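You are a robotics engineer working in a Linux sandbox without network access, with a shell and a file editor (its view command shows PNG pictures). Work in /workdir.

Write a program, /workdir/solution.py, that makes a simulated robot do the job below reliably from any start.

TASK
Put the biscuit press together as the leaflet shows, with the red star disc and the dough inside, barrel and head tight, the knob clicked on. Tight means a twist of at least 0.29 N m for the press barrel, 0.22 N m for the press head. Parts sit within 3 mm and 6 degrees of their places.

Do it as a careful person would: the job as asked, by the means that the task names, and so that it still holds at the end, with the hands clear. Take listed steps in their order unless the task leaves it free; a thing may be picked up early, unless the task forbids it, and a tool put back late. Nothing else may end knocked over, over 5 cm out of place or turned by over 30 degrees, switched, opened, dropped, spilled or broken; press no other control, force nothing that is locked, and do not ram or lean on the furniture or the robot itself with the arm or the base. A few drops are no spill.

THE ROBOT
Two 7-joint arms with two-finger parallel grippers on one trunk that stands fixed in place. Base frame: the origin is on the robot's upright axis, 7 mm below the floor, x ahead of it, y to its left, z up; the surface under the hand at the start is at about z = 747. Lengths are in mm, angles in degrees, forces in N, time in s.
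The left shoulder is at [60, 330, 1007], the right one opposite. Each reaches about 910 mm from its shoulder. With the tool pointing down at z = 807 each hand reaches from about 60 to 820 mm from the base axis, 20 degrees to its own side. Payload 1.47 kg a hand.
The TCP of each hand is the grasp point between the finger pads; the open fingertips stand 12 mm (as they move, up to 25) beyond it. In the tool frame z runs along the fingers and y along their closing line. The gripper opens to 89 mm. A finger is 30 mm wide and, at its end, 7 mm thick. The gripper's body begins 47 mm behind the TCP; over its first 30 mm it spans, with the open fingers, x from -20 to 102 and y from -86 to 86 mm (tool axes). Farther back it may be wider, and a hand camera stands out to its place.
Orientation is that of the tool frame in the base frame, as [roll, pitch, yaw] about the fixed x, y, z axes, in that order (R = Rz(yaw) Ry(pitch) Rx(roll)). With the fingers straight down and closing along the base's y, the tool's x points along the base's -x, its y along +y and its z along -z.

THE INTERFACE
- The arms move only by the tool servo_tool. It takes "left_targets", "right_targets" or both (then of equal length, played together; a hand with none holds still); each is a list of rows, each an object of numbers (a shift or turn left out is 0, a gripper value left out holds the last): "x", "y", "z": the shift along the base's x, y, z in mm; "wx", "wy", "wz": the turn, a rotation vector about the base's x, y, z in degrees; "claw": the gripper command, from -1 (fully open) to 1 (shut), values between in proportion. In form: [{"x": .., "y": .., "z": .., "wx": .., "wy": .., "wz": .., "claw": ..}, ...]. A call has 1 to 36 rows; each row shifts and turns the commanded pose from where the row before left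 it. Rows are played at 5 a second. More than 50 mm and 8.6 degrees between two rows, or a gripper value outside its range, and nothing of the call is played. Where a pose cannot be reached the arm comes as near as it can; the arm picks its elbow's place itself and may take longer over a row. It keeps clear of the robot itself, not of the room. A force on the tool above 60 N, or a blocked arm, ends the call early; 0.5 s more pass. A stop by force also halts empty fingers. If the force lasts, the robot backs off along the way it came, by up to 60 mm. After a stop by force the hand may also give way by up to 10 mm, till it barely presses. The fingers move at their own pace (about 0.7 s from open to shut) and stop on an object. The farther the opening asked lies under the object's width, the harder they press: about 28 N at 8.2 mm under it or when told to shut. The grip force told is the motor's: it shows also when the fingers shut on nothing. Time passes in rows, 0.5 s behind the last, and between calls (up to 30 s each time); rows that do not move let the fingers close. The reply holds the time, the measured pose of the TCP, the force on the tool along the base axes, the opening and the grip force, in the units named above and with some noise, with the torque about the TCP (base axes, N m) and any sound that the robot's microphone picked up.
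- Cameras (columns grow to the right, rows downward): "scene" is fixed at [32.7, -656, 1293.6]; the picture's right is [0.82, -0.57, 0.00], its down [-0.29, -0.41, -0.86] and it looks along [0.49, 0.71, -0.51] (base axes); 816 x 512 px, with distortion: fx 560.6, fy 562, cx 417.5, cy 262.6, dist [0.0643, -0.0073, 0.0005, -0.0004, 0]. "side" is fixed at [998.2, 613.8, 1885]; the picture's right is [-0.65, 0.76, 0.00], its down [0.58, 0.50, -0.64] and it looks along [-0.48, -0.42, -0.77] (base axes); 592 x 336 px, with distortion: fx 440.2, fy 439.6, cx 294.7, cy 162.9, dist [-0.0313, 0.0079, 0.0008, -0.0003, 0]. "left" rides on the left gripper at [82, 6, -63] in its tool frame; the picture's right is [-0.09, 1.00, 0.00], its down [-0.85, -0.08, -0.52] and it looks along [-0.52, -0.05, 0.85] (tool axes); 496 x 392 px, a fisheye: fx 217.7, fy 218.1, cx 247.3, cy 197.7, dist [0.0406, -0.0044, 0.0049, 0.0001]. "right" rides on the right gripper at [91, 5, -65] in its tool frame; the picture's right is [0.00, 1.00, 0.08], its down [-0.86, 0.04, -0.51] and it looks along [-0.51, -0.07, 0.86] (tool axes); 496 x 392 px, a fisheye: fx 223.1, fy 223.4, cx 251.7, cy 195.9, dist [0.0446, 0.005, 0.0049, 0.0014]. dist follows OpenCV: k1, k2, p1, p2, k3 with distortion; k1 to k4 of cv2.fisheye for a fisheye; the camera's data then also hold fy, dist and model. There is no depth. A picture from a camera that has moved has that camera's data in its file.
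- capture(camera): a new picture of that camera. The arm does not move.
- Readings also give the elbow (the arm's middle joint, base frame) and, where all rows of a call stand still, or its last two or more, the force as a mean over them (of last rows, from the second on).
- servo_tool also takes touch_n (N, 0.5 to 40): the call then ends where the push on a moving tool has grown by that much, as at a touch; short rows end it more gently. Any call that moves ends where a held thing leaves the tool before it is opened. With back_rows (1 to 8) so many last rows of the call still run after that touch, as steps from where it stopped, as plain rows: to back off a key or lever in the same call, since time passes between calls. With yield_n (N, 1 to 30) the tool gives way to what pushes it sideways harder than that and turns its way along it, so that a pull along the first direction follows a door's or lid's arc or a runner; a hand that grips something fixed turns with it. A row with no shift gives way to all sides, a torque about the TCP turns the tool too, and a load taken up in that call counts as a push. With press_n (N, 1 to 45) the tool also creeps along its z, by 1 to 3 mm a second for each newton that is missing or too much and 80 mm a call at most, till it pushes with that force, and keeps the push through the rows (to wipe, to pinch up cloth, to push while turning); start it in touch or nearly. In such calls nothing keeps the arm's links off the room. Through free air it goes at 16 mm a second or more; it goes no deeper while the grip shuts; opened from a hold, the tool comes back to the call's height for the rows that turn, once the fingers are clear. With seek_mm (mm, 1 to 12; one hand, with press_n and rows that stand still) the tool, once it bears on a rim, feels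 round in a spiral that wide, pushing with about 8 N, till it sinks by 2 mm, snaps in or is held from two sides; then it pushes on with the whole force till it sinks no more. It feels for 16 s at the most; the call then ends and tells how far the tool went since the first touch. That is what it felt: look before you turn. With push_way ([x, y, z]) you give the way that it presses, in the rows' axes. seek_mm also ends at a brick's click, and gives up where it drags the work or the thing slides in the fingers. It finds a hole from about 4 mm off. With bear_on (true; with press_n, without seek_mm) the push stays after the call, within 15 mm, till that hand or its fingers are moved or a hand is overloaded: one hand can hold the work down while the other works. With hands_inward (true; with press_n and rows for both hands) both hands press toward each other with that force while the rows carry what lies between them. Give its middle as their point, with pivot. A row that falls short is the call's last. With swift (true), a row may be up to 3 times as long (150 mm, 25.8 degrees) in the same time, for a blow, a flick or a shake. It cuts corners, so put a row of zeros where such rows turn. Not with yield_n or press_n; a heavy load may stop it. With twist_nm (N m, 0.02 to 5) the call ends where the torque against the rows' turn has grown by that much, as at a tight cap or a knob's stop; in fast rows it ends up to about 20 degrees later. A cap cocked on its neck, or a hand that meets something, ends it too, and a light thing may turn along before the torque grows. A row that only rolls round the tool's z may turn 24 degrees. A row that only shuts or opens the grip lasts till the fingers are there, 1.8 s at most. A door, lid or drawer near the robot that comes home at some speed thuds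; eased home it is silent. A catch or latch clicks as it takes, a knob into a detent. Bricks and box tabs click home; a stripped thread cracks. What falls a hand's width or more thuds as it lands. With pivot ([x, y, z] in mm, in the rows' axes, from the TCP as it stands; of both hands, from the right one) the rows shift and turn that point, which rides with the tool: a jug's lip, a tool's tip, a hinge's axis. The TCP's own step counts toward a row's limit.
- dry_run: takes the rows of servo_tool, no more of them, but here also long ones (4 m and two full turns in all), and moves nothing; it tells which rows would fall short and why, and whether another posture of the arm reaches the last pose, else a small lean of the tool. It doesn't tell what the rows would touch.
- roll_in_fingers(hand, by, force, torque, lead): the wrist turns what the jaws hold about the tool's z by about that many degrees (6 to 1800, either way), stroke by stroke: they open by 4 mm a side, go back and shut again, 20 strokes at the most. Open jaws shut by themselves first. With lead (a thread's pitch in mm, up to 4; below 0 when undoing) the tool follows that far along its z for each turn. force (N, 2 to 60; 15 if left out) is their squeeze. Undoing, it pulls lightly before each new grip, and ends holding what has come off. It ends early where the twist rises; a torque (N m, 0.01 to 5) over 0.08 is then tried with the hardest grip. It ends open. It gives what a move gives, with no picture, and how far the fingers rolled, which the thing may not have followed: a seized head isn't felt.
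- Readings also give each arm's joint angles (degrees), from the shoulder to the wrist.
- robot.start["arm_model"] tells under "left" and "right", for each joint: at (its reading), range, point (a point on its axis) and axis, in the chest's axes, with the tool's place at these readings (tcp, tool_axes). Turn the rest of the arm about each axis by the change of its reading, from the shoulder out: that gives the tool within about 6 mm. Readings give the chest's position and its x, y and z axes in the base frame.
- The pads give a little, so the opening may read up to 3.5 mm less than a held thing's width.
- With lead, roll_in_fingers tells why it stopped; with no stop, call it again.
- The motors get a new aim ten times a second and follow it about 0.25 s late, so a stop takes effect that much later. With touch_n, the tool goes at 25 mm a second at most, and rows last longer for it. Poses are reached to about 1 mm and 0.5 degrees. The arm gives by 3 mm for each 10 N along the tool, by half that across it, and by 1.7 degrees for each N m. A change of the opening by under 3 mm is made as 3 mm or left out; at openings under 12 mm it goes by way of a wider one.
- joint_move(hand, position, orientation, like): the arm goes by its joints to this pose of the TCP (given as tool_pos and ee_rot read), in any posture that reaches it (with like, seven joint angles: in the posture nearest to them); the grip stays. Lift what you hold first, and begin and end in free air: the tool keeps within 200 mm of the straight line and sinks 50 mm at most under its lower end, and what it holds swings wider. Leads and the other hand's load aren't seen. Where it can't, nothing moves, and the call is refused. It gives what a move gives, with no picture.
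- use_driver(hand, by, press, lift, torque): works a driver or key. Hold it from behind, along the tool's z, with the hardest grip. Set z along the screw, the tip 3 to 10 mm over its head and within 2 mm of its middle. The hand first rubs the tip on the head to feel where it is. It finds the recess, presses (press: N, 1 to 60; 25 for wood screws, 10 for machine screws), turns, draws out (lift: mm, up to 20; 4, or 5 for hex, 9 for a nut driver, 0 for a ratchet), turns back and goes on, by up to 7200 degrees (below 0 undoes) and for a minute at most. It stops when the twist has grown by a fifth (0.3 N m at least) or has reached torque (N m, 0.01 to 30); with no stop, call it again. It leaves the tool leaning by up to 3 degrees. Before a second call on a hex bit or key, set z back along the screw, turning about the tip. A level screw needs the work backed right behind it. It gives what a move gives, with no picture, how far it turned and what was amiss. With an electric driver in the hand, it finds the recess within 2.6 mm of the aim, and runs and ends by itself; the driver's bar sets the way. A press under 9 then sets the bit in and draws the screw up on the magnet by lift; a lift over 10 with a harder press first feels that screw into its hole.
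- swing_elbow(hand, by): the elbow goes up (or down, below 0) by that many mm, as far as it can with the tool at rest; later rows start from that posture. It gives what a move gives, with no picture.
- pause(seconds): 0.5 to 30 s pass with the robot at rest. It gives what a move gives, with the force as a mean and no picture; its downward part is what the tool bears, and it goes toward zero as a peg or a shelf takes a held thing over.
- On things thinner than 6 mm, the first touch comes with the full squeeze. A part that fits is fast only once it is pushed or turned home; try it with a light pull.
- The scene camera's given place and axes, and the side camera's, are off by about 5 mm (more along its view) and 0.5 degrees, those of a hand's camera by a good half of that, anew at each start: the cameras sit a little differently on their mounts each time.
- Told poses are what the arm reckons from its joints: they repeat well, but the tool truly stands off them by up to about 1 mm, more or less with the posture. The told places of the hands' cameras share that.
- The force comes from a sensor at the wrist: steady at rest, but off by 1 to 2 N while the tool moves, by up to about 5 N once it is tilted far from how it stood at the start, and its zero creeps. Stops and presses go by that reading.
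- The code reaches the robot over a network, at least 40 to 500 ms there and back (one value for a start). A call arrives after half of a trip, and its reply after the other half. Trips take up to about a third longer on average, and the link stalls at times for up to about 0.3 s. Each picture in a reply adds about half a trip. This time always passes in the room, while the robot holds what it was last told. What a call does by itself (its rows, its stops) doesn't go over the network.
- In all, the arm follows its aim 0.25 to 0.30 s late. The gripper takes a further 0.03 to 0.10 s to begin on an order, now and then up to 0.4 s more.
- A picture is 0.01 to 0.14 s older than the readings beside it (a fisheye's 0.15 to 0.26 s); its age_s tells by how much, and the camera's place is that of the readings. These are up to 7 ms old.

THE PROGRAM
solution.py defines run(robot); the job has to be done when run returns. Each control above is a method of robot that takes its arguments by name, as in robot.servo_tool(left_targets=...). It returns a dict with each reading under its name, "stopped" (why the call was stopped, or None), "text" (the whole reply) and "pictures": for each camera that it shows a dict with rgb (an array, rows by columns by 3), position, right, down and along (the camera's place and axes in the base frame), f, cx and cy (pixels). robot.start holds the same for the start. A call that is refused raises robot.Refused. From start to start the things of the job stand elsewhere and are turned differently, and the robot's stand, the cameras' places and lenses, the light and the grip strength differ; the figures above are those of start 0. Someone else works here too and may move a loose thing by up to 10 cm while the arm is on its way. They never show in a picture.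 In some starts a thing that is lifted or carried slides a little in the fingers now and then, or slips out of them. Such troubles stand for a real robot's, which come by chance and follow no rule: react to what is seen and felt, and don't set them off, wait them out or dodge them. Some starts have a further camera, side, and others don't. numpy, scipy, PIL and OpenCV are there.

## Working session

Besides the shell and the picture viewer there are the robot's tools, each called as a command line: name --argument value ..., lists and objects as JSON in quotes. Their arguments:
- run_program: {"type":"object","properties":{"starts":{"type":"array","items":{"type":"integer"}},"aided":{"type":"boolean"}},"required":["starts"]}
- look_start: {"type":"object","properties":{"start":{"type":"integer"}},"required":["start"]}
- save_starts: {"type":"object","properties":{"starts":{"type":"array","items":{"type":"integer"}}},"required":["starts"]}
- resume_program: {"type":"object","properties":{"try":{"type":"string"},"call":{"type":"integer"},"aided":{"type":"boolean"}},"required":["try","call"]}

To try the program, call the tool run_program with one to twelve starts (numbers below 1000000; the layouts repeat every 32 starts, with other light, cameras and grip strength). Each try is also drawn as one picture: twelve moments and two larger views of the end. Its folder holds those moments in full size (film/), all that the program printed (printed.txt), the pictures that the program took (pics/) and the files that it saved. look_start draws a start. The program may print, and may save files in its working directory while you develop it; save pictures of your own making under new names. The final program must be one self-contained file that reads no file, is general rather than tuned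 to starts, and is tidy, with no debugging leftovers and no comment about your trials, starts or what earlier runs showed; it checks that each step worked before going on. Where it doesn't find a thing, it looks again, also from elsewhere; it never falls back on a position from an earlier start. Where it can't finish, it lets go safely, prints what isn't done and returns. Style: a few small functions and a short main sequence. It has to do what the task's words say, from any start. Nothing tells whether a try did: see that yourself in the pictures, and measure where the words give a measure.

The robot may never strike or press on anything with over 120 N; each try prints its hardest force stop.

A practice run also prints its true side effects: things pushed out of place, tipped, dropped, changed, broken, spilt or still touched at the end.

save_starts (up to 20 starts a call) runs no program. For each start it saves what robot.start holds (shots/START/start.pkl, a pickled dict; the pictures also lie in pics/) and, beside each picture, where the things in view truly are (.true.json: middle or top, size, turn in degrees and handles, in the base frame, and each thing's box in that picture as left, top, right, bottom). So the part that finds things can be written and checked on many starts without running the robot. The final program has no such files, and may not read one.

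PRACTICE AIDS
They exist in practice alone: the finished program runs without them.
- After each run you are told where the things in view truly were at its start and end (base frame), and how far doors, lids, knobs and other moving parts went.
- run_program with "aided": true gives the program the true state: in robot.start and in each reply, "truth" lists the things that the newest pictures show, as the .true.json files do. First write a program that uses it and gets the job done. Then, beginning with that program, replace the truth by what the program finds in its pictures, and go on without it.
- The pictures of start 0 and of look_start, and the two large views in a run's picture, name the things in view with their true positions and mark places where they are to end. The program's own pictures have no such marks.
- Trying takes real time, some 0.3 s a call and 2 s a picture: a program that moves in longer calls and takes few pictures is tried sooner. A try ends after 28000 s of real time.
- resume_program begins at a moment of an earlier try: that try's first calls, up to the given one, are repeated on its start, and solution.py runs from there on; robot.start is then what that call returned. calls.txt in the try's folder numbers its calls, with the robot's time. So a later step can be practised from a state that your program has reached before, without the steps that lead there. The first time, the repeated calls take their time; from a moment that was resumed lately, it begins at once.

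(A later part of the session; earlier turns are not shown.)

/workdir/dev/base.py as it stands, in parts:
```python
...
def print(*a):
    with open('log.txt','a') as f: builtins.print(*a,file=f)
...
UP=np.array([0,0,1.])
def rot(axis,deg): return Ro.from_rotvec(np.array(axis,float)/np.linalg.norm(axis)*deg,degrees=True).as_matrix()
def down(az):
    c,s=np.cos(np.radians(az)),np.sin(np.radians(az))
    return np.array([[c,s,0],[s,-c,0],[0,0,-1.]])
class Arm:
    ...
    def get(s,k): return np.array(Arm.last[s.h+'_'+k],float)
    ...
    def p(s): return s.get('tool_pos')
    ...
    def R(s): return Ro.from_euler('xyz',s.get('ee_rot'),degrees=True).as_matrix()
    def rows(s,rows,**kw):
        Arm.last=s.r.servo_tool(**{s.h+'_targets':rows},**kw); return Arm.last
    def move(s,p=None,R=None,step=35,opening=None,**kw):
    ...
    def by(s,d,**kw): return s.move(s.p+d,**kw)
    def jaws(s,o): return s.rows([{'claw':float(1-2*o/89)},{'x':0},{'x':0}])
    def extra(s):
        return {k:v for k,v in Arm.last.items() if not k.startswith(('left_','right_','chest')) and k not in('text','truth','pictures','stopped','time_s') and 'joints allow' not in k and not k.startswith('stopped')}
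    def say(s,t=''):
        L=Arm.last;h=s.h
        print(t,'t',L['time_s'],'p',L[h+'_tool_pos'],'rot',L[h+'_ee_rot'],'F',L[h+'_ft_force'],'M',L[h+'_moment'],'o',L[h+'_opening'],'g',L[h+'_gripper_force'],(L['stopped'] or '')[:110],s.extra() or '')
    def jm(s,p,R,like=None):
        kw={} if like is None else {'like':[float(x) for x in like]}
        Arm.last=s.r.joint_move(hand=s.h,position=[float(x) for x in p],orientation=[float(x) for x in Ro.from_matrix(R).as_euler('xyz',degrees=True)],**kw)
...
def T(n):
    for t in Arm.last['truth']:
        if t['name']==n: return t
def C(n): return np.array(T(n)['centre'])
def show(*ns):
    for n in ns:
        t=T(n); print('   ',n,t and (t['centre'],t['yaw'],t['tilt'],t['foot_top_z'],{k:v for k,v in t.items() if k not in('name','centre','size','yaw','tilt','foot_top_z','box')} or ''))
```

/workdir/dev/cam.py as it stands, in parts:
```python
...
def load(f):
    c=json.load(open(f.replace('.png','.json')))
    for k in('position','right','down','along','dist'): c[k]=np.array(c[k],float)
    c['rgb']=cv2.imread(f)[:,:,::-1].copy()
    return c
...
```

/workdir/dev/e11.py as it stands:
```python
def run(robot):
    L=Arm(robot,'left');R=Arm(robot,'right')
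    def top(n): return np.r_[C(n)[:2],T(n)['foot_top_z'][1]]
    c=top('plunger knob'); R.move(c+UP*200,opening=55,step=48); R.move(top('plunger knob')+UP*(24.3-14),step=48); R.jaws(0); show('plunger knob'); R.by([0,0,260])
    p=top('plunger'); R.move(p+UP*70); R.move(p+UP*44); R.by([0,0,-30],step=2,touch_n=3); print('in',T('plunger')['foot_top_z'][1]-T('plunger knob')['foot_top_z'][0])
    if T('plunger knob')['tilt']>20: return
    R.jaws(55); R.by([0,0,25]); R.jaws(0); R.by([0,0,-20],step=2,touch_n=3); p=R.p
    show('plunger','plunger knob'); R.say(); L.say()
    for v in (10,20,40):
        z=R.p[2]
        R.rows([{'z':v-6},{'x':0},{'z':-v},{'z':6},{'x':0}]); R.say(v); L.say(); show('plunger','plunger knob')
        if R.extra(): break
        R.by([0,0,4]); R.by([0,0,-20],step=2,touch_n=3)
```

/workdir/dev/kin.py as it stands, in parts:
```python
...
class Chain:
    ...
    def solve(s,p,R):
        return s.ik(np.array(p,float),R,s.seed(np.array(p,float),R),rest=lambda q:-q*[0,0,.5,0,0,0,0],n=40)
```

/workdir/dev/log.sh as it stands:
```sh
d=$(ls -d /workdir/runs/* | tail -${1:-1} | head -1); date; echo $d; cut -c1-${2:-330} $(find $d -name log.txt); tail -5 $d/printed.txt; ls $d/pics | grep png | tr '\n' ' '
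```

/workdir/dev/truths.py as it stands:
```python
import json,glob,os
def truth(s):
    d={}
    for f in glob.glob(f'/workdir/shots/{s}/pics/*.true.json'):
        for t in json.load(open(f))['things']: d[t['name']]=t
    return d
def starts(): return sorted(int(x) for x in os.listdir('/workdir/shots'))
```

```bash
cd /workdir; bash dev/log.sh; tail -22 $(ls -d runs/*|tail -1)/calls.txt | tr '\n' ';'
```

```text
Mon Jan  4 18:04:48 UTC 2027
/workdir/runs/016_start6
    plunger knob ([604.0, -67.0, 745.0], 25.0, 0, [732.0, 759.0], '')
in 205.0
    plunger ([481.0, -19.0, 888.0], -151.0, 0, [838.0, 937.0], '')
    plunger knob ([604.0, -67.0, 745.0], 25.0, 0, [732.0, 759.0], '')
 t 56.0 p [481.4, -20.3, 967.2] rot [180.0, 0.0, -90.0] F [0.1, 0.1, -0.1] M [-0.01, 0.03, 0.0] o 0.0 g 21.9  
 t 56.0 p [478.0, -9.5, 886.8] rot [-179.2, 80.1, 110.6] F [-0.1, 0.1, -0.5] M [-0.05, -0.01, 0.0] o 7.9 g 27.6  
10 t 57.7 p [481.1, -20.2, 967.0] rot [-179.9, 0.0, -90.0] F [0.1, 0.1, 0.0] M [-0.01, 0.03, 0.0] o 0.0 g 21.6  
 t 57.7 p [478.0, -9.5, 886.8] rot [-179.2, 80.1, 110.6] F [-0.2, -0.1, -0.4] M [-0.04, 0.0, 0.03] o 7.9 g 28.1  
    plunger ([481.0, -19.0, 888.0], -151.0, 0, [838.0, 937.0], '')
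    plunger knob ([604.0, -67.0, 745.0], 25.0, 0, [732.0, 759.0], '')
20 t 62.8 p [481.2, -19.9, 960.2] rot [-179.9, 0.0, -90.0] F [0.2, 0.0, 0.5] M [-0.01, 0.03, 0.0] o 0.0 g 21.5  
 t 62.8 p [477.9, -9.3, 885.6] rot [-179.3, 80.1, 110.5] F [-0.5, 0.1, -0.6] M [-0.05, -0.02, 0.06] o 7.9 g 27.8  
    plunger ([481.0, -19.0, 886.0], -151.0, 0, [837.0, 936.0], '')
    plunger knob ([604.0, -67.0, 745.0], 25.0, 0, [732.0, 759.0], '')
40 t 67.3 p [481.4, -20.1, 959.2] rot [180.0, 0.0, -90.0] F [0.2, -0.1, 0.1] M [0.01, 0.03, 0.0] o 0.0 g 21.5  
 t 67.3 p [478.1, -8.9, 884.5] rot [-179.2, 80.1, 110.6] F [0.1, 0.0, -0.1] M [0.0, 0.0, 0.01] o 7.9 g 27.4  
    plunger ([481.0, -18.0, 885.0], -151.0, 0, [836.0, 935.0], '')
    plunger knob ([604.0, -67.0, 745.0], 25.0, 0, [732.0, 759.0], '')
16 33.8 s pause;17 34.9 s pause;18 36.6 s servo_tool;19 38.3 s servo_tool;20 40.0 s servo_tool;21 42.4 s servo_tool;22 44.1 s servo_tool;23 45.2 s servo_tool;24 48.5 s servo_tool;25 50.2 s servo_tool;26 51.3 s servo_tool;27 53.0 s servo_tool;28 56.0 s servo_tool;29 57.7 s servo_tool;30 58.8 s servo_tool;31 61.2 s servo_tool;32 62.8 s servo_tool;33 63.9 s servo_tool;34 65.7 s servo_tool;35 67.3 s servo_tool;36 68.4 s servo_tool;37 70.2 s servo_tool;ls: cannot access '/workdir/runs/016_start6/pics': No such file or directory
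```

```bash
cd /workdir; sed -i "s/R.move(top('plunger knob')+UP\*(24.3-14),step=48); R.jaws(0)/R.move(c+UP*120); show('plunger knob'); R.move(c+UP*80); show('plunger knob'); R.move(c+UP*50); show('plunger knob'); R.jaws(55); show('plunger knob'); R.jaws(55); show('plunger knob'); c=top('plunger knob'); R.move(c+UP*50); R.move(top('plunger knob')+UP*(24.3-14)); R.jaws(0)/" dev/e11.py
cat dev/base.py dev/kin.py dev/e11.py > solution.py
```

```text
(no output)
```

resume_program --try "runs/015_start6" --call 15 --aided true

```text
start 6: the program ran to its end; ended at 55 s after 15 calls; force stops 0; side effects: press plunger is still touched; picture: runs/017_start6/film.png
truly, at the start (base frame, mm): press foot ring middle [486.0, 99.0, 745.0], turned -173.0 degrees; star disc middle [392.0, 395.0, 762.0], turned 87.0 degrees; sealing ring middle [484.0, 346.0, 761.0], turned 74.0 degrees; dough log middle [397.0, 253.0, 757.0], turned 68.0 degrees; plunger middle [385.0, -336.0, 781.0], turned -152.0 degrees; stop collar middle [276.0, -188.0, 739.0], turned -143.0 degrees; press barrel middle [518.0, 440.0, 769.0], turned -133.0 degrees; press head middle [535.0, -229.0, 755.0], turned 147.0 degrees; plunger knob middle [580.0, -113.0, 745.0], turned 9.0 degrees; diamond disc middle [397.0, 340.0, 762.0], turned -90.0 degrees; plunger stand middle [443.0, -210.0, 744.0], turned -103.0 degrees; flower disc middle [396.0, 451.0, 762.0], turned -90.0 degrees; disc stand middle [486.0, 396.0, 746.0], turned -90.0 degrees; biscuit press leaflet middle [735.0, 176.0, 864.0], turned -95.0 degrees
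truly, at the end (base frame, mm): press foot ring middle [486.0, 99.0, 745.0], turned -173.0 degrees; star disc middle [392.0, 395.0, 762.0], turned 87.0 degrees; sealing ring middle [484.0, 346.0, 761.0], turned 74.0 degrees; dough log middle [397.0, 253.0, 757.0], turned 68.0 degrees; plunger middle [481.0, -20.0, 888.0], turned -151.0 degrees; stop collar middle [276.0, -188.0, 739.0], turned -143.0 degrees; press barrel middle [518.0, 440.0, 769.0], turned -133.0 degrees; press head middle [535.0, -229.0, 755.0], turned 147.0 degrees; plunger knob middle [611.0, -67.0, 748.0], turned -15.0 degrees; plunger stand middle [443.0, -210.0, 744.0], turned -103.0 degrees; biscuit press leaflet middle [735.0, 176.0, 864.0], turned -95.0 degrees; diamond disc middle [397.0, 340.0, 762.0], turned -90.0 degrees; disc stand middle [486.0, 396.0, 746.0], turned -90.0 degrees
```

```bash
cd /workdir; bash dev/log.sh; tail -22 $(ls -d runs/*|tail -1)/calls.txt | tr '\n' ';'
```

```text
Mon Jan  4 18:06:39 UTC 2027
/workdir/runs/017_start6
    plunger knob ([580.0, -113.0, 745.0], 9.0, 0, [732.0, 759.0], '')
    plunger knob ([580.0, -113.0, 745.0], 9.0, 0, [732.0, 759.0], '')
    plunger knob ([608.0, -65.0, 748.0], -7.0, 59, [718.0, 777.0], '')
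    plunger knob ([608.0, -65.0, 748.0], -7.0, 59, [718.0, 777.0], '')
    plunger knob ([608.0, -65.0, 748.0], -7.0, 59, [718.0, 777.0], '')
    plunger knob ([608.0, -65.0, 747.0], -13.0, 59, [718.0, 777.0], '')
SHORT right [ 609.8  -64.1 1051.7] [607.7 -65.4 869. ] stopped in row 3 (right hand): the held thing left the tool; the commanded pose is now the measured one {}
in 218.0
9 22.6 s servo_tool;10 25.5 s servo_tool;11 27.0 s servo_tool;12 28.2 s servo_tool;13 29.9 s servo_tool;14 31.4 s servo_tool;15 32.7 s servo_tool;16 33.8 s pause;17 34.9 s pause;18 36.6 s servo_tool;19 38.1 s servo_tool;20 39.4 s servo_tool;21 40.4 s servo_tool;22 41.7 s servo_tool;23 43.0 s servo_tool;24 44.2 s servo_tool;25 45.5 s servo_tool;26 47.4 s servo_tool;27 48.6 s servo_tool;28 50.7 s servo_tool;29 51.8 s servo_tool;30 55.1 s servo_tool;ls: cannot access '/workdir/runs/017_start6/pics': No such file or directory
```

resume_program --try "runs/016_start6" --call 24 --aided true

```text
start 6: the program ran to its end; ended at 91 s after 28 calls; force stops 0; side effects: press plunger is still touched; picture: runs/018_start6/film.png
truly, at the start (base frame, mm): press foot ring middle [486.0, 99.0, 745.0], turned -173.0 degrees; star disc middle [392.0, 395.0, 762.0], turned 87.0 degrees; sealing ring middle [484.0, 346.0, 761.0], turned 74.0 degrees; dough log middle [397.0, 253.0, 757.0], turned 68.0 degrees; plunger middle [385.0, -336.0, 781.0], turned -152.0 degrees; stop collar middle [276.0, -188.0, 739.0], turned -143.0 degrees; press barrel middle [518.0, 440.0, 769.0], turned -133.0 degrees; press head middle [535.0, -229.0, 755.0], turned 147.0 degrees; plunger knob middle [580.0, -113.0, 745.0], turned 9.0 degrees; diamond disc middle [397.0, 340.0, 762.0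], turned -90.0 degrees; plunger stand middle [443.0, -210.0, 744.0], turned -103.0 degrees; flower disc middle [396.0, 451.0, 762.0], turned -90.0 degrees; disc stand middle [486.0, 396.0, 746.0], turned -90.0 degrees; biscuit press leaflet middle [735.0, 176.0, 864.0], turned -95.0 degrees
truly, at the end (base frame, mm): press foot ring middle [486.0, 99.0, 745.0], turned -173.0 degrees; star disc middle [392.0, 395.0, 762.0], turned 87.0 degrees; sealing ring middle [484.0, 346.0, 761.0], turned 74.0 degrees; dough log middle [397.0, 253.0, 757.0], turned 68.0 degrees; plunger middle [481.0, -17.0, 881.0], turned -151.0 degrees; stop collar middle [276.0, -188.0, 739.0], turned -143.0 degrees; press barrel middle [518.0, 440.0, 769.0], turned -133.0 degrees; press head middle [535.0, -229.0, 755.0], turned 147.0 degrees; plunger knob middle [482.0, -17.0, 935.0], turned 25.0 degrees; plunger stand middle [443.0, -210.0, 744.0], turned -103.0 degrees; biscuit press leaflet middle [735.0, 176.0, 864.0], turned -95.0 degrees; diamond disc middle [397.0, 340.0, 762.0], turned -90.0 degrees; disc stand middle [486.0, 396.0, 746.0], turned -90.0 degrees
```

```bash
cd /workdir; bash dev/log.sh; tail -22 $(ls -d runs/*|tail -1)/calls.txt | tr '\n' ';'
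```

```text
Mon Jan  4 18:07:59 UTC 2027
/workdir/runs/018_start6
    plunger knob ([604.0, -67.0, 745.0], 25.0, 0, [732.0, 759.0], '')
    plunger knob ([604.0, -67.0, 745.0], 25.0, 0, [732.0, 759.0], '')
    plunger knob ([604.0, -67.0, 745.0], 25.0, 0, [732.0, 759.0], '')
    plunger knob ([604.0, -67.0, 745.0], 25.0, 0, [732.0, 759.0], '')
    plunger knob ([604.0, -67.0, 745.0], 25.0, 0, [732.0, 759.0], '')
    plunger knob ([604.0, -67.0, 745.0], 25.0, 0, [732.0, 759.0], '')
in 9.0
    plunger ([481.0, -19.0, 885.0], -151.0, 0, [836.0, 935.0], '')
    plunger knob ([482.0, -18.0, 939.0], 25.0, 0, [926.0, 953.0], '')
 t 77.5 p [482.0, -18.4, 977.4] rot [179.9, -0.1, -89.9] F [0.0, 0.1, 0.8] M [-0.01, 0.04, 0.0] o 0.0 g 21.9 stopped in row 10 (right hand): the force on the tool changed by as much as was asked; the commanded pose now  
 t 77.5 p [478.1, -9.1, 884.6] rot [-179.2, 80.1, 110.6] F [-0.1, 0.1, -0.4] M [-0.04, 0.0, 0.05] o 7.9 g 27.1 stopped in row 10 (right hand): the force on the tool changed by as much as was asked; the commanded pose now  
10 t 79.2 p [482.0, -18.2, 977.4] rot [179.9, -0.1, -89.9] F [0.0, -0.1, 0.3] M [-0.01, 0.01, 0.0] o 0.0 g 22.5  
 t 79.2 p [478.1, -8.9, 884.6] rot [-179.4, 80.1, 110.5] F [-0.1, 0.3, -0.3] M [-0.02, 0.0, 0.01] o 7.9 g 27.5  
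    plunger ([481.0, -18.0, 885.0], -151.0, 0, [836.0, 935.0], '')
    plunger knob ([482.0, -18.0, 939.0], 25.0, 0, [926.0, 953.0], '')
20 t 83.7 p [481.8, -18.5, 976.2] rot [179.9, -0.1, -89.9] F [0.2, 0.1, -0.1] M [-0.02, 0.04, 0.0] o 0.0 g 22.0  
 t 83.7 p [477.8, -8.7, 883.1] rot [-179.3, 80.1, 110.5] F [0.0, -0.1, -0.3] M [-0.01, 0.0, 0.02] o 7.9 g 27.6  
    plunger ([481.0, -18.0, 884.0], -151.0, 0, [834.0, 933.0], '')
    plunger knob ([482.0, -18.0, 938.0], 25.0, 0, [924.0, 952.0], '')
40 t 88.3 p [481.7, -18.3, 974.4] rot [179.9, -0.1, -89.9] F [0.1, -0.1, 0.7] M [0.0, 0.01, -0.01] o 0.0 g 22.5  
 t 88.3 p [477.6, -8.0, 881.3] rot [-178.3, 79.9, 111.6] F [-0.3, 0.3, -0.2] M [-0.02, 0.0, 0.03] o 7.9 g 28.1  
    plunger ([481.0, -18.0, 882.0], -151.0, 0, [832.0, 932.0], '')
    plunger knob ([481.0, -17.0, 936.0], 25.0, 0, [923.0, 950.0], '')
31 57.5 s servo_tool;32 58.8 s servo_tool;33 59.9 s servo_tool;34 61.1 s servo_tool;35 62.6 s servo_tool;36 65.1 s servo_tool;37 66.8 s servo_tool;38 67.8 s servo_tool;39 70.7 s servo_tool;40 72.2 s servo_tool;41 73.2 s servo_tool;42 74.9 s servo_tool;43 77.5 s servo_tool;44 79.2 s servo_tool;45 80.3 s servo_tool;46 82.1 s servo_tool;47 83.7 s servo_tool;48 84.8 s servo_tool;49 86.6 s servo_tool;50 88.3 s servo_tool;51 89.4 s servo_tool;52 91.2 s servo_tool;ls: cannot access '/workdir/runs/018_start6/pics': No such file or directory
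```

```bash
cd /workdir
cat > dev/e12.py <<'E'
def run(robot):
    L=Arm(robot,'left');R=Arm(robot,'right')
    def st(t): print(t,'slip',T('plunger')['foot_top_z'][1]-L.p[2],'in',T('plunger')['foot_top_z'][1]-T('plunger knob')['foot_top_z'][0],'tilt',T('plunger')['tilt'],R.p,L.p,R.get('ft_force'),L.get('ft_force'),L.get('opening'),L.get('gripper_force'),R.extra(),Arm.last['stopped'])
    st(0)
    for D in (10,15,20,25,30):
        R.rows([{'z':50-D},{'x':0},{'z':-50},{'x':0}]); st(D)
        if R.extra(): break
        R.rows([{'z':D},{'x':0}]); st('back')
E
cat dev/base.py dev/kin.py dev/e12.py > solution.py
```

```text
(no output)
```

resume_program --try "runs/018_start6" --call 43 --aided true

```text
start 6: the program ran to its end; ended at 92 s after 11 calls; force stops 0; side effects: press plunger is still touched; press knob is still touched; picture: runs/019_start6/film.png
truly, at the start (base frame, mm): press foot ring middle [486.0, 99.0, 745.0], turned -173.0 degrees; star disc middle [392.0, 395.0, 762.0], turned 87.0 degrees; sealing ring middle [484.0, 346.0, 761.0], turned 74.0 degrees; dough log middle [397.0, 253.0, 757.0], turned 68.0 degrees; plunger middle [385.0, -336.0, 781.0], turned -152.0 degrees; stop collar middle [276.0, -188.0, 739.0], turned -143.0 degrees; press barrel middle [518.0, 440.0, 769.0], turned -133.0 degrees; press head middle [535.0, -229.0, 755.0], turned 147.0 degrees; plunger knob middle [580.0, -113.0, 745.0], turned 9.0 degrees; diamond disc middle [397.0, 340.0, 762.0], turned -90.0 degrees; plunger stand middle [443.0, -210.0, 744.0], turned -103.0 degrees; flower disc middle [396.0, 451.0, 762.0], turned -90.0 degrees; disc stand middle [486.0, 396.0, 746.0], turned -90.0 degrees; biscuit press leaflet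 middle [735.0, 176.0, 864.0], turned -95.0 degrees
truly, at the end (base frame, mm): press foot ring middle [486.0, 99.0, 745.0], turned -173.0 degrees; star disc middle [392.0, 395.0, 762.0], turned 87.0 degrees; sealing ring middle [484.0, 346.0, 761.0], turned 74.0 degrees; dough log middle [397.0, 253.0, 757.0], turned 68.0 degrees; plunger middle [479.0, -14.0, 871.0], turned -151.0 degrees; stop collar middle [276.0, -188.0, 739.0], turned -143.0 degrees; press barrel middle [518.0, 440.0, 769.0], turned -133.0 degrees; press head middle [535.0, -229.0, 755.0], turned 147.0 degrees; plunger knob middle [481.0, -15.0, 924.0], turned 25.0 degrees; plunger stand middle [443.0, -210.0, 744.0], turned -103.0 degrees; biscuit press leaflet middle [735.0, 176.0, 864.0], turned -95.0 degrees; diamond disc middle [397.0, 340.0, 762.0], turned -90.0 degrees; disc stand middle [486.0, 396.0, 746.0], turned -90.0 degrees
```

```bash
cd /workdir; bash dev/log.sh
```

```text
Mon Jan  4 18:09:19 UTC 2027
/workdir/runs/019_start6
0 slip 50.700000000000045 in 9.0 tilt 0 [482.  -18.4 977.6] [477.9  -8.7 884.3] [0.2 0.1 0.1] [ 0.   0.2 -0.4] 7.9 28.3 {} None
10 slip 50.10000000000002 in 9.0 tilt 1 [482.3 -17.7 973.9] [477.7  -7.8 880.9] [-1.4 -1.1  9.5] [ 1.4  1.  -4.6] 7.9 28.2 {} None
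back slip 49.60000000000002 in 8.0 tilt 0 [482.  -18.4 978.2] [478.1  -9.4 885.4] [ 0.7 -0.3  0.8] [-0.4  0.3  0. ] 7.9 27.8 {} None
15 slip 50.60000000000002 in 10.0 tilt 1 [482.6 -17.3 970.7] [477.2  -7.  878.4] [-2.4 -0.8 13.7] [ 2.4  0.9 -8.9] 7.9 27.6 {} None
back slip 49.799999999999955 in 9.0 tilt 0 [481.6 -18.6 977.7] [477.9  -9.6 885.2] [ 0.8 -0.2  1.5] [-0.7  0.5 -0.4] 7.9 27.6 {} None
20 slip 50.39999999999998 in 11.0 tilt 1 [483.1 -16.9 968.5] [476.5  -6.8 876.6] [-2.4 -0.7 16.7] [  2.3   0.5 -11.5] 7.9 27.3 {} None
back slip 49.299999999999955 in 9.0 tilt 0 [481.6 -18.9 978. ] [478.3  -9.7 885.7] [0.3 0.3 1.1] [-0.2 -0.5 -0.3] 7.9 27.8 {} None
25 slip 49.700000000000045 in 10.0 tilt 2 [483.3 -15.4 965. ] [475.8  -5.6 873.3] [-2.8 -0.4 17.9] [  2.8   0.  -12.6] 7.9 27.9 {} None
back slip 49.799999999999955 in 9.0 tilt 0 [481.2 -18.3 977.4] [477.9  -9.5 885.2] [0.5 0.1 1. ] [ 0.  -0.2 -0.2] 7.9 28.0 {} None
30 slip 49.60000000000002 in 12.0 tilt 3 [482.8 -14.6 961.7] [476.   -4.8 871.4] [-4.8  0.1 21.4] [  5.1  -0.7 -16.1] 7.9 28.1 {'heard': 'snap'} Nonels: cannot access '/workdir/runs/019_start6/pics': No such file or directory
```

```bash
cd /workdir; cat > dev/e12.py <<'E'
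def run(robot):
    L=Arm(robot,'left');R=Arm(robot,'right')
    def st(t): print(t,'slip',round(C('plunger')[2]-L.p[2],1),'in',C('plunger knob')[2]-C('plunger')[2],'tilt',T('plunger')['tilt'],R.p,L.p,R.get('ft_force'),L.get('ft_force'),L.get('moment'),L.get('opening'),L.get('gripper_force'),R.extra(),Arm.last['stopped'])
    st(0)
    for D in range(16):
        R.rows([{'z':-5},{'x':0},{'x':0}]); st(D*5+5)
        if R.extra(): break
E
cat dev/base.py dev/kin.py dev/e12.py > solution.py
```

```text
(no output)
```

resume_program --try "runs/018_start6" --call 43 --aided true

```text
start 6: the program ran to its end; ended at 93 s after 12 calls; force stops 0; side effects: press plunger is still touched; press knob is still touched; picture: runs/020_start6/film.png
truly, at the start (base frame, mm): press foot ring middle [486.0, 99.0, 745.0], turned -173.0 degrees; star disc middle [392.0, 395.0, 762.0], turned 87.0 degrees; sealing ring middle [484.0, 346.0, 761.0], turned 74.0 degrees; dough log middle [397.0, 253.0, 757.0], turned 68.0 degrees; plunger middle [385.0, -336.0, 781.0], turned -152.0 degrees; stop collar middle [276.0, -188.0, 739.0], turned -143.0 degrees; press barrel middle [518.0, 440.0, 769.0], turned -133.0 degrees; press head middle [535.0, -229.0, 755.0], turned 147.0 degrees; plunger knob middle [580.0, -113.0, 745.0], turned 9.0 degrees; diamond disc middle [397.0, 340.0, 762.0], turned -90.0 degrees; plunger stand middle [443.0, -210.0, 744.0], turned -103.0 degrees; flower disc middle [396.0, 451.0, 762.0], turned -90.0 degrees; disc stand middle [486.0, 396.0, 746.0], turned -90.0 degrees; biscuit press leaflet middle [735.0, 176.0, 864.0], turned -95.0 degrees
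truly, at the end (base frame, mm): press foot ring middle [486.0, 99.0, 745.0], turned -173.0 degrees; star disc middle [392.0, 395.0, 762.0], turned 87.0 degrees; sealing ring middle [484.0, 346.0, 761.0], turned 74.0 degrees; dough log middle [397.0, 253.0, 757.0], turned 68.0 degrees; plunger middle [480.0, -13.0, 858.0], turned -150.0 degrees; stop collar middle [276.0, -188.0, 739.0], turned -143.0 degrees; press barrel middle [518.0, 440.0, 769.0], turned -133.0 degrees; press head middle [535.0, -229.0, 755.0], turned 147.0 degrees; plunger knob middle [483.0, -14.0, 911.0], turned 25.0 degrees; plunger stand middle [443.0, -210.0, 744.0], turned -103.0 degrees; biscuit press leaflet middle [735.0, 176.0, 864.0], turned -95.0 degrees; diamond disc middle [397.0, 340.0, 762.0], turned -90.0 degrees; disc stand middle [486.0, 396.0, 746.0], turned -90.0 degrees
```

```bash
cd /workdir; bash dev/log.sh
```

```text
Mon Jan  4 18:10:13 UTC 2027
/workdir/runs/020_start6
0 slip 0.7 in 54.0 tilt 0 [482.  -18.4 977.6] [477.9  -8.7 884.3] [0.2 0.1 0.1] [ 0.   0.2 -0.4] [-0.04  0.    0.  ] 7.9 28.3 {} None
5 slip 1.2 in 54.0 tilt 0 [482.6 -17.9 975.8] [478.   -8.5 882.8] [-0.9 -0.5  5.3] [0.6 0.6 0.1] [0.06 0.08 0.05] 7.9 27.8 {} None
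10 slip 1.1 in 54.0 tilt 1 [482.7 -17.7 974.7] [477.9  -8.6 881.9] [-1.5 -1.4 10.5] [ 1.6  1.2 -5.5] [0.   0.13 0.03] 7.9 27.6 {} None
15 slip 0.8 in 54.0 tilt 1 [483.2 -17.  972.6] [477.8  -7.7 880.2] [-2.6 -1.8 14.5] [ 2.6  1.7 -9.3] [0.02 0.22 0.05] 7.9 28.1 {} None
20 slip 0.3 in 54.0 tilt 1 [483.3 -16.9 970.4] [477.6  -7.1 877.7] [-3.5 -1.5 18.6] [  3.6   1.7 -12.9] [0.11 0.31 0.06] 7.9 27.5 {} None
25 slip 0.7 in 54.0 tilt 2 [483.4 -16.  968. ] [477.3  -6.  875.3] [-4.2 -1.7 22. ] [  3.8   2.2 -16.4] [0.09 0.34 0.1 ] 7.9 28.2 {} None
30 slip -0.1 in 54.0 tilt 2 [483.9 -15.4 965.5] [477.2  -5.1 873.1] [-5.1 -1.9 26.1] [  5.2   2.2 -20.6] [0.14 0.45 0.07] 7.9 27.7 {} None
35 slip 0.1 in 54.0 tilt 3 [483.9 -14.8 963.1] [476.6  -4.5 870.9] [-5.6 -2.1 29.7] [  5.7   2.3 -24.7] [0.1  0.49 0.1 ] 7.9 27.6 {} None
40 slip 0.3 in 54.0 tilt 3 [484.6 -13.8 960.7] [476.7  -3.3 868.7] [-6.8 -2.4 33.7] [  6.8   2.6 -28.3] [0.18 0.62 0.11] 8.5 28.1 {} None
45 slip -1.0 in 54.0 tilt 4 [485.1 -13.4 958.5] [476.5  -2.3 867. ] [-7.4 -3.  36.1] [  7.5   2.9 -30.6] [0.21 0.69 0.11] 8.5 28.2 {} None
50 slip -12.1 in 53.0 tilt 3 [484.  -14.1 949.4] [477.3  -3.7 870.1] [-6.9 -2.4 31. ] [  7.1   2.5 -25.7] [0.19 0.5  0.11] 7.9 27.5 {'heard': 'snap'} Nonels: cannot access '/workdir/runs/020_start6/pics': No such file or directory
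```

```bash
cd /workdir
cat > dev/e11.py <<'E'
def run(robot):
    L=Arm(robot,'left');R=Arm(robot,'right')
    def top(n): return np.r_[C(n)[:2],T(n)['foot_top_z'][1]]
    def st(t): print(t,'slip',round(C('plunger')[2]-L.p[2],1),'in',C('plunger knob')[2]-C('plunger')[2],'tilt',T('plunger')['tilt'],R.p,L.p,R.get('ft_force'),L.get('ft_force'),L.get('moment'),L.get('opening'),L.get('gripper_force'),R.extra(),Arm.last['stopped'])
    p=top('plunger'); R.move(p+UP*70,opening=30); R.move(p+UP*10); R.jaws(0); L.jaws(20); L.jaws(6.5); L.jaws(6.5); L.say(); R.jaws(30); R.by([0,0,70])
    c=top('plunger knob'); R.move(c+UP*200,opening=55,step=48);  R.move(top('plunger knob')+UP*(24.3-14)); R.jaws(0); show('plunger knob'); R.by([0,0,260])
    p=top('plunger'); R.move(p+UP*70); R.move(p+UP*44); R.by([0,0,-30],step=2,touch_n=3); print('in',T('plunger')['foot_top_z'][1]-T('plunger knob')['foot_top_z'][0])
    R.jaws(55); R.by([0,0,25]); R.jaws(0); R.by([0,0,-20],step=2,touch_n=3); p=R.p
    st(0)
    for D in range(16):
        R.rows([{'z':-4},{'x':0},{'x':0}]); st(D*4+4)
        if R.extra() or C('plunger')[2]-L.p[2]<-12: break
E
cat dev/base.py dev/kin.py dev/e11.py > solution.py
```

```text
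(no output)
```

resume_program --try "runs/016_start6" --call 24 --aided true

```text
start 6: the program ran to its end; ended at 96 s after 31 calls; force stops 0; side effects: press plunger is still touched; press knob is still touched; picture: runs/021_start6/film.png
truly, at the start (base frame, mm): press foot ring middle [486.0, 99.0, 745.0], turned -173.0 degrees; star disc middle [392.0, 395.0, 762.0], turned 87.0 degrees; sealing ring middle [484.0, 346.0, 761.0], turned 74.0 degrees; dough log middle [397.0, 253.0, 757.0], turned 68.0 degrees; plunger middle [385.0, -336.0, 781.0], turned -152.0 degrees; stop collar middle [276.0, -188.0, 739.0], turned -143.0 degrees; press barrel middle [518.0, 440.0, 769.0], turned -133.0 degrees; press head middle [535.0, -229.0, 755.0], turned 147.0 degrees; plunger knob middle [580.0, -113.0, 745.0], turned 9.0 degrees; diamond disc middle [397.0, 340.0, 762.0], turned -90.0 degrees; plunger stand middle [443.0, -210.0, 744.0], turned -103.0 degrees; flower disc middle [396.0, 451.0, 762.0], turned -90.0 degrees; disc stand middle [486.0, 396.0, 746.0], turned -90.0 degrees; biscuit press leaflet middle [735.0, 176.0, 864.0], turned -95.0 degrees
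truly, at the end (base frame, mm): press foot ring middle [486.0, 99.0, 745.0], turned -173.0 degrees; star disc middle [392.0, 395.0, 762.0], turned 87.0 degrees; sealing ring middle [484.0, 346.0, 761.0], turned 74.0 degrees; dough log middle [397.0, 253.0, 757.0], turned 68.0 degrees; plunger middle [480.0, -19.0, 854.0], turned -148.0 degrees; stop collar middle [276.0, -188.0, 739.0], turned -143.0 degrees; press barrel middle [518.0, 440.0, 769.0], turned -133.0 degrees; press head middle [535.0, -229.0, 755.0], turned 147.0 degrees; plunger knob middle [481.0, -19.0, 909.0], turned 26.0 degrees; plunger stand middle [443.0, -210.0, 744.0], turned -103.0 degrees; biscuit press leaflet middle [735.0, 176.0, 864.0], turned -95.0 degrees; diamond disc middle [397.0, 340.0, 762.0], turned -90.0 degrees; disc stand middle [486.0, 396.0, 746.0], turned -90.0 degrees
```

```bash
cd /workdir; bash dev/log.sh; tail -22 $(ls -d runs/*|tail -1)/calls.txt | tr '\n' ';'
```

```text
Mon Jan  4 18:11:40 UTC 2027
/workdir/runs/021_start6
 t 59.4 p [477.6, -10.0, 886.7] rot [-179.8, 80.1, 110.0] F [-0.2, 0.4, -0.5] M [-0.07, -0.04, 0.03] o 7.9 g 21.3  
    plunger knob ([604.0, -67.0, 745.0], 25.0, 0, [732.0, 759.0], '')
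in 9.0
0 slip 0.3 in 54.0 tilt 0 [481.1 -19.4 977.2] [477.3  -9.5 884.7] [-0.1  0.1  0.9] [ 0.3  0.1 -0.2] [-0.02  0.02  0.  ] 7.9 21.2 {} stopped in row 10 (right hand): the force on the tool changed by as much as was asked; the commanded pose now lies on the row's line, as far along as the tool got
4 slip 0.8 in 54.0 tilt 0 [481.3 -18.9 975.8] [477.6  -9.3 883.2] [-1.1 -0.7  5.1] [ 0.8  0.7 -0.3] [-0.02  0.07  0.06] 7.9 21.5 {} None
8 slip 0.6 in 54.0 tilt 1 [482.  -18.8 974.9] [477.8  -9.4 882.4] [-2.  -0.9  9.2] [ 2.2  0.6 -3.6] [0.08 0.17 0.06] 7.9 21.6 {} None
12 slip 0.2 in 54.0 tilt 1 [481.8 -18.4 973.2] [477.3  -8.8 880.8] [-2.4 -1.3 12.5] [ 2.5  1.4 -7.4] [0.01 0.16 0.  ] 7.9 21.5 {} None
16 slip 0.3 in 54.0 tilt 1 [481.9 -17.8 971.3] [477.2  -8.  878.7] [-3.1 -1.3 15.5] [  3.2   1.2 -10.3] [0.05 0.24 0.06] 7.9 21.7 {} None
20 slip -0.4 in 55.0 tilt 1 [482.1 -17.3 969.6] [476.8  -7.4 877.4] [-3.7 -1.4 18.2] [  3.6   1.  -12.7] [0.1  0.3  0.11] 7.9 21.5 {} None
24 slip -0.4 in 55.0 tilt 2 [482.6 -16.6 967.6] [476.9  -6.7 875.4] [-4.6 -1.5 21.4] [  4.6   1.6 -16.3] [0.06 0.35 0.09] 7.9 21.5 {} None
28 slip 0.2 in 54.0 tilt 2 [482.9 -16.2 966. ] [476.8  -5.9 873.8] [-5.2 -1.8 24.1] [  5.7   1.2 -18.7] [0.13 0.44 0.04] 8.5 21.9 {} None
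32 slip 0.2 in 54.0 tilt 3 [482.8 -15.9 964. ] [476.4  -5.3 871.8] [-5.7 -1.4 27. ] [  5.9   1.2 -21.9] [0.17 0.48 0.11] 8.5 21.8 {} None
36 slip -2.1 in 54.0 tilt 3 [483.3 -15.9 960.9] [476.6  -4.9 871.1] [-6.4 -2.  28.3] [  6.4   1.9 -23.1] [0.13 0.51 0.08] 8.5 21.9 {} None
40 slip -27.5 in 55.0 tilt 1 [483.8 -18.  947. ] [476.7  -9.  881.5] [-0.5 -1.1 14. ] [ 0.5  1.4 -8.6] [0.02 0.1  0.02] 7.9 15.9 {} None
34 62.4 s servo_tool;35 64.0 s servo_tool;36 66.1 s servo_tool;37 67.5 s servo_tool;38 70.0 s servo_tool;39 71.7 s servo_tool;40 72.8 s servo_tool;41 75.7 s servo_tool;42 77.2 s servo_tool;43 78.2 s servo_tool;44 79.9 s servo_tool;45 82.5 s servo_tool;46 83.8 s servo_tool;47 85.0 s servo_tool;48 86.3 s servo_tool;49 87.6 s servo_tool;50 88.9 s servo_tool;51 90.2 s servo_tool;52 91.5 s servo_tool;53 92.7 s servo_tool;54 94.0 s servo_tool;55 95.8 s servo_tool;ls: cannot access '/workdir/runs/021_start6/pics': No such file or directory
```

```bash
cd /workdir; cat > dev/e12.py <<'E'
def run(robot):
    L=Arm(robot,'left');R=Arm(robot,'right')
    def st(t): print(t,'slip',round(C('plunger')[2]-L.p[2],1),'in',C('plunger knob')[2]-C('plunger')[2],'tilt',T('plunger')['tilt'],R.p,L.p,R.get('ft_force'),L.get('ft_force'),L.get('moment'),L.get('opening'),L.get('gripper_force'),R.extra(),Arm.last['stopped'])
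    st(0)
    for D in (15,20,25,30,35,40):
        R.rows([{'z':50-D},{'x':0},{'z':-50},{'x':0},{'z':D},{'x':0}]); st(D)
        if R.extra() or C('plunger')[2]-L.p[2]<-20: break
E
cat dev/base.py dev/kin.py dev/e12.py > solution.py
```

```text
(no output)
```

resume_program --try "runs/021_start6" --call 45 --aided true

```text
start 6: the program ran to its end; ended at 96 s after 8 calls; force stops 0; side effects: press plunger is still touched; picture: runs/022_start6/film.png
truly, at the start (base frame, mm): press foot ring middle [486.0, 99.0, 745.0], turned -173.0 degrees; star disc middle [392.0, 395.0, 762.0], turned 87.0 degrees; sealing ring middle [484.0, 346.0, 761.0], turned 74.0 degrees; dough log middle [397.0, 253.0, 757.0], turned 68.0 degrees; plunger middle [385.0, -336.0, 781.0], turned -152.0 degrees; stop collar middle [276.0, -188.0, 739.0], turned -143.0 degrees; press barrel middle [518.0, 440.0, 769.0], turned -133.0 degrees; press head middle [535.0, -229.0, 755.0], turned 147.0 degrees; plunger knob middle [580.0, -113.0, 745.0], turned 9.0 degrees; diamond disc middle [397.0, 340.0, 762.0], turned -90.0 degrees; plunger stand middle [443.0, -210.0, 744.0], turned -103.0 degrees; flower disc middle [396.0, 451.0, 762.0], turned -90.0 degrees; disc stand middle [486.0, 396.0, 746.0], turned -90.0 degrees; biscuit press leaflet middle [735.0, 176.0, 864.0], turned -95.0 degrees
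truly, at the end (base frame, mm): press foot ring middle [486.0, 99.0, 745.0], turned -173.0 degrees; star disc middle [392.0, 395.0, 762.0], turned 87.0 degrees; sealing ring middle [484.0, 346.0, 761.0], turned 74.0 degrees; dough log middle [397.0, 253.0, 757.0], turned 68.0 degrees; plunger middle [481.0, -19.0, 882.0], turned -152.0 degrees; stop collar middle [276.0, -188.0, 739.0], turned -143.0 degrees; press barrel middle [518.0, 440.0, 769.0], turned -133.0 degrees; press head middle [535.0, -229.0, 755.0], turned 147.0 degrees; plunger knob middle [481.0, -20.0, 937.0], turned 27.0 degrees; plunger stand middle [443.0, -210.0, 744.0], turned -103.0 degrees; biscuit press leaflet middle [735.0, 176.0, 864.0], turned -95.0 degrees; diamond disc middle [397.0, 340.0, 762.0], turned -90.0 degrees; disc stand middle [486.0, 396.0, 746.0], turned -90.0 degrees
```

```bash
cd /workdir; bash dev/log.sh
```

```text
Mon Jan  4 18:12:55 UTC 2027
/workdir/runs/022_start6
0 slip 0.5 in 54.0 tilt 0 [481.3 -19.3 977.3] [477.5  -9.4 884.5] [0.1 0.  0. ] [ 0.3  0.2 -0.4] [-0.04  0.   -0.01] 7.9 21.3 {} None
15 slip 0.0 in 54.0 tilt 0 [480.8 -19.6 977.2] [477.5  -9.8 885. ] [0.4 0.2 0.9] [-0.2  0.  -0.5] [-0.06 -0.03  0.  ] 7.9 21.3 {} None
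20 slip -0.5 in 54.0 tilt 0 [480.8 -19.7 977.2] [477.9  -9.8 885.5] [0.3 0.  0.2] [-0.3 -0.4 -0.3] [ 0.01 -0.01  0.04] 7.9 21.6 {} None
25 slip -1.6 in 55.0 tilt 0 [480.4 -19.3 976.8] [478.2  -9.6 885.6] [ 0.3  0.  -0.1] [ 0.1  0.  -0.5] [-0.05 -0.01  0.01] 7.9 21.1 {} None
30 slip -2.1 in 55.0 tilt 0 [480.7 -19.7 977.1] [477.9  -9.4 885.1] [ 0.1 -0.1 -0.2] [-0.1  0.1 -0.3] [-0.01  0.    0.01] 7.9 21.0 {} None
35 slip -2.3 in 54.0 tilt 0 [480.8 -19.4 976.8] [477.9  -9.5 885.3] [ 0.1 -0.1  0.1] [-0.2  0.  -0.1] [0.01 0.01 0.04] 7.9 21.3 {} None
40 slip -2.4 in 54.0 tilt 0 [480.9 -19.1 977.2] [477.9  -9.6 885.4] [ 0.  -0.1  0. ] [ 0.4 -0.3 -0.2] [-0.01  0.01 -0.03] 7.9 20.9 {} Nonels: cannot access '/workdir/runs/022_start6/pics': No such file or directory
```

```bash
cd /workdir; cat > dev/e12.py <<'E'
def run(robot):
    L=Arm(robot,'left');R=Arm(robot,'right')
    def st(t): print(t,'t',Arm.last['time_s'],'slip',round(C('plunger')[2]-L.p[2],1),'in',C('plunger knob')[2]-C('plunger')[2],'tilt',T('plunger')['tilt'],R.p,L.p,R.get('ft_force'),L.get('ft_force'),L.get('moment'),L.get('opening'),L.get('gripper_force'),R.extra(),Arm.last['stopped'])
    st(0)
    for D in (10,15,20,25,30,35):
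        R.rows([{'z':(150-D)/4}]*4+[{'x':0},{'z':-150},{'x':0}],swift=True); st(D)
        if R.extra() or C('plunger')[2]-L.p[2]<-20: break
        R.rows([{'z':D},{'x':0}])
E
cat dev/base.py dev/kin.py dev/e12.py > solution.py
```

```text
(no output)
```

resume_program --try "runs/021_start6" --call 45 --aided true

```text
start 6: the program ran to its end; ended at 91 s after 5 calls; force stops 0; side effects: press plunger is still touched; press knob is still touched; picture: runs/023_start6/film.png
truly, at the start (base frame, mm): press foot ring middle [486.0, 99.0, 745.0], turned -173.0 degrees; star disc middle [392.0, 395.0, 762.0], turned 87.0 degrees; sealing ring middle [484.0, 346.0, 761.0], turned 74.0 degrees; dough log middle [397.0, 253.0, 757.0], turned 68.0 degrees; plunger middle [385.0, -336.0, 781.0], turned -152.0 degrees; stop collar middle [276.0, -188.0, 739.0], turned -143.0 degrees; press barrel middle [518.0, 440.0, 769.0], turned -133.0 degrees; press head middle [535.0, -229.0, 755.0], turned 147.0 degrees; plunger knob middle [580.0, -113.0, 745.0], turned 9.0 degrees; diamond disc middle [397.0, 340.0, 762.0], turned -90.0 degrees; plunger stand middle [443.0, -210.0, 744.0], turned -103.0 degrees; flower disc middle [396.0, 451.0, 762.0], turned -90.0 degrees; disc stand middle [486.0, 396.0, 746.0], turned -90.0 degrees; biscuit press leaflet middle [735.0, 176.0, 864.0], turned -95.0 degrees
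truly, at the end (base frame, mm): press foot ring middle [486.0, 99.0, 745.0], turned -173.0 degrees; star disc middle [392.0, 395.0, 762.0], turned 87.0 degrees; sealing ring middle [484.0, 346.0, 761.0], turned 74.0 degrees; dough log middle [397.0, 253.0, 757.0], turned 68.0 degrees; plunger middle [481.0, -17.0, 878.0], turned -152.0 degrees; stop collar middle [276.0, -188.0, 739.0], turned -143.0 degrees; press barrel middle [518.0, 440.0, 769.0], turned -133.0 degrees; press head middle [535.0, -229.0, 755.0], turned 147.0 degrees; plunger knob middle [482.0, -18.0, 931.0], turned 26.0 degrees; plunger stand middle [443.0, -210.0, 744.0], turned -103.0 degrees; biscuit press leaflet middle [735.0, 176.0, 864.0], turned -95.0 degrees; diamond disc middle [397.0, 340.0, 762.0], turned -90.0 degrees; disc stand middle [486.0, 396.0, 746.0], turned -90.0 degrees
```

```bash
cd /workdir; bash dev/log.sh
```

```text
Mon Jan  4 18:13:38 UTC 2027
/workdir/runs/023_start6
0 t 84.7 slip 0.5 in 54.0 tilt 0 [481.3 -19.3 977.3] [477.5  -9.4 884.5] [0.1 0.  0. ] [ 0.3  0.2 -0.4] [-0.04  0.   -0.01] 7.9 21.3 {} None
10 t 87.4 slip -0.6 in 54.0 tilt 1 [483.3 -19.5 974.4] [477.6  -9.5 882.6] [ 0.3 -1.1  8.9] [ 0.   1.3 -4. ] [-0.04  0.01 -0.03] 7.9 14.3 {} None
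15 t 90.6 slip -1.3 in 53.0 tilt 1 [481.4 -18.3 969.8] [477.4  -7.7 880.3] [-2.3 -0.9  9.2] [ 2.7  0.8 -4.2] [0.   0.15 0.03] 7.9 14.9 {'heard': 'snap'} Nonels: cannot access '/workdir/runs/023_start6/pics': No such file or directory
```

```bash
cd /workdir
python3 - <<'E'
import sys; sys.path.insert(0,'dev')
from truths import *
import numpy as np,pickle
A={}
for s in starts():
  for n,t in truth(s).items(): A.setdefault(n,[]).append(t['centre']+[t['yaw']]+t['size'])
for n,v in A.items(): v=np.array(v); print(n,len(v),v.min(0),v.max(0))
m=pickle.load(open('shots/0/start.pkl','rb'))
print(m['arm_model']['left']); print(m.keys()); print({k:v for k,v in m['pictures']['left'].items() if k!='rgb'})
E
cat > dev/e13.py <<'E'
import pickle
def run(robot):
    L=Arm(robot,'left');R=Arm(robot,'right')
    K={h:Chain(robot.start['arm_model'][h]) for h in('left','right')}
    def go(A,p,Rm):
        q=K[A.h].solve(p,Rm); A.jm(p,Rm,q)
    out=[];tr={t['name']:t for t in robot.start['truth']}
    go(R,[300,-480,1080],down(-90))
    for A,s in((L,1),(R,-1)):
        for x,y,z,az,lean in[(450,400,980,90,0),(500,130,980,90,0),(480,280,980,0,0),(500,130,980,-90,0),(450,400,980,-90,0),(640,380,1060,-90,-25),(600,130,1060,-60,-30),(400,250,980,0,30),(620,280,1060,90,-15)]:
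            try: go(A,[x,s*y,z],rot([0,1,0],lean)@down(s*az))
            except robot.Refused as e: print('refused',x,y,e); continue
            Arm.last=robot.pause(seconds=0.5)
            r=robot.capture(camera=A.h); c=r['pictures'][A.h]; c['hand']=A.h; c['p']=A.p; c['R']=A.R; c['o']=float(A.get('opening')); out.append(c)
            tr.update({t['name']:t for t in r['truth']}); print(A.p,A.get('joint angles'))
        go(A,[300,s*480,1080],down(s*90))
    pickle.dump(dict(views=out,truth=tr),open('survey.pkl','wb'))
E
cat dev/base.py dev/kin.py dev/e13.py > solution.py
```

```text
press foot ring 34 [ 342. -198.  744. -173.   54.   54.   26.] [691. 287. 763. 174.  58.  58.  28.]
star disc 34 [ 280.  109.  760. -124.   43.   43.    3.] [542. 481. 779. 125.  46.  46.   3.]
sealing ring 34 [ 356.   98.  759. -137.   43.   43.    4.] [633. 421. 778. 129.  46.  46.   4.]
dough log 34 [ 293.  112.  757. -137.   33.   33.   51.] [715. 532. 791. 130.  36.  36.  55.]
plunger 34 [ 293. -472.  746. -175.   36.   36.   98.] [797. -24. 814. 179.  39.  39. 106.]
stop collar 34 [ 276. -444.  739. -179.   20.   20.   15.] [668. -67. 772. 167.  22.  22.  16.]
press barrel 34 [ 361.  108.  753. -172.   43.   43.   97.] [799. 510. 787. 145.  47.  47. 105.]
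press head 34 [ 272. -536.  740. -171.   53.   53.   17.] [ 683. -103.  773.  167.   57.   57.   18.]
plunger knob 34 [ 268. -515.  745. -173.   37.   37.   27.] [771. -45. 778. 174.  40.  40.  29.]
diamond disc 33 [ 278.   58.  760. -137.   43.   43.    3.] [550. 428. 779. -67.  46.  46.   3.]
disc stand 33 [ 366.  142.  745. -137.  175.  250.   28.] [633. 468. 763. -67. 190. 269.  30.]
plunger stand 34 [ 415. -464.  743. -126.  176.  249.   24.] [ 684. -143.  762.  -71.  189.  269.   26.]
flower disc 34 [ 281.  161.  760. -137.   43.   43.    3.] [549. 537. 779. -67.  46.  46.   3.]
biscuit press leaflet 18 [ 702. -166.  864.  -97.  420.  193.  265.] [865. 300. 879. -79. 420. 193. 265.]
{'at': [-61.19, -36.73, 48.18, 126.3, 26.72, 81.26, 156.33], 'range': [[-175.0, 175.0], [-116.0, 118.0], [-175.0, 175.0], [-3.0, 181.0], [-175.0, 175.0], [-95.0, 178.0], [-175.0, 175.0]], 'point': [[60.0, 330.0, 0.0], [60.0, 330.0, 0.0], [-24.4, 176.5, 234.8], [23.4, 182.2, 255.8], [356.9, 290.9, 271.7], [356.9, 290.9, 271.7], [426.3, 321.6, 174.6]], 'axis': [[0.0, 0.0, -1.0], [-0.8762, 0.4819, 0.0], [0.2882, 0.524, -0.8015], [-0.2965, 0.8447, 0.4457], [-0.9044, -0.3982, 0.1531], [-0.4028, 0.9153, 0.0016], [0.0016, -0.001, 1.0]], 'slides': [False, False, False, False, False, False, False], 'tcp': [426.1, 321.7, 24.8], 'tool_axes': [[-1.0, -0.0015, 0.0016], [-0.0015, 1.0, 0.001], [-0.0016, 0.001, -1.0]]}
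dict_keys(['stopped', 'text', 'time_s', 'left_tool_pos', 'left_ee_rot', 'left_ft_force', 'left_moment', 'left_opening', 'left_gripper_force', 'left_joint angles', 'left_elbow', 'right_tool_pos', 'right_ee_rot', 'right_ft_force', 'right_moment', 'right_opening', 'right_gripper_force', 'right_joint angles', 'right_elbow', 'chest position', 'chest axes', 'pictures', 'arm_model'])
{'position': array([ 344. ,  327.2, 1096. ]), 'right': array([ 9.300e-02,  9.956e-01, -6.000e-04]), 'down': array([ 0.8485, -0.0789,  0.5234]), 'along': array([ 0.521 , -0.0492, -0.8522]), 'f': 217.7, 'cx': 247.3, 'cy': 197.7, 'fy': 218.1, 'dist': array([ 0.0406, -0.0044,  0.0049,  0.0001]), 'model': 'fisheye', 'age_s': 0.175}
```

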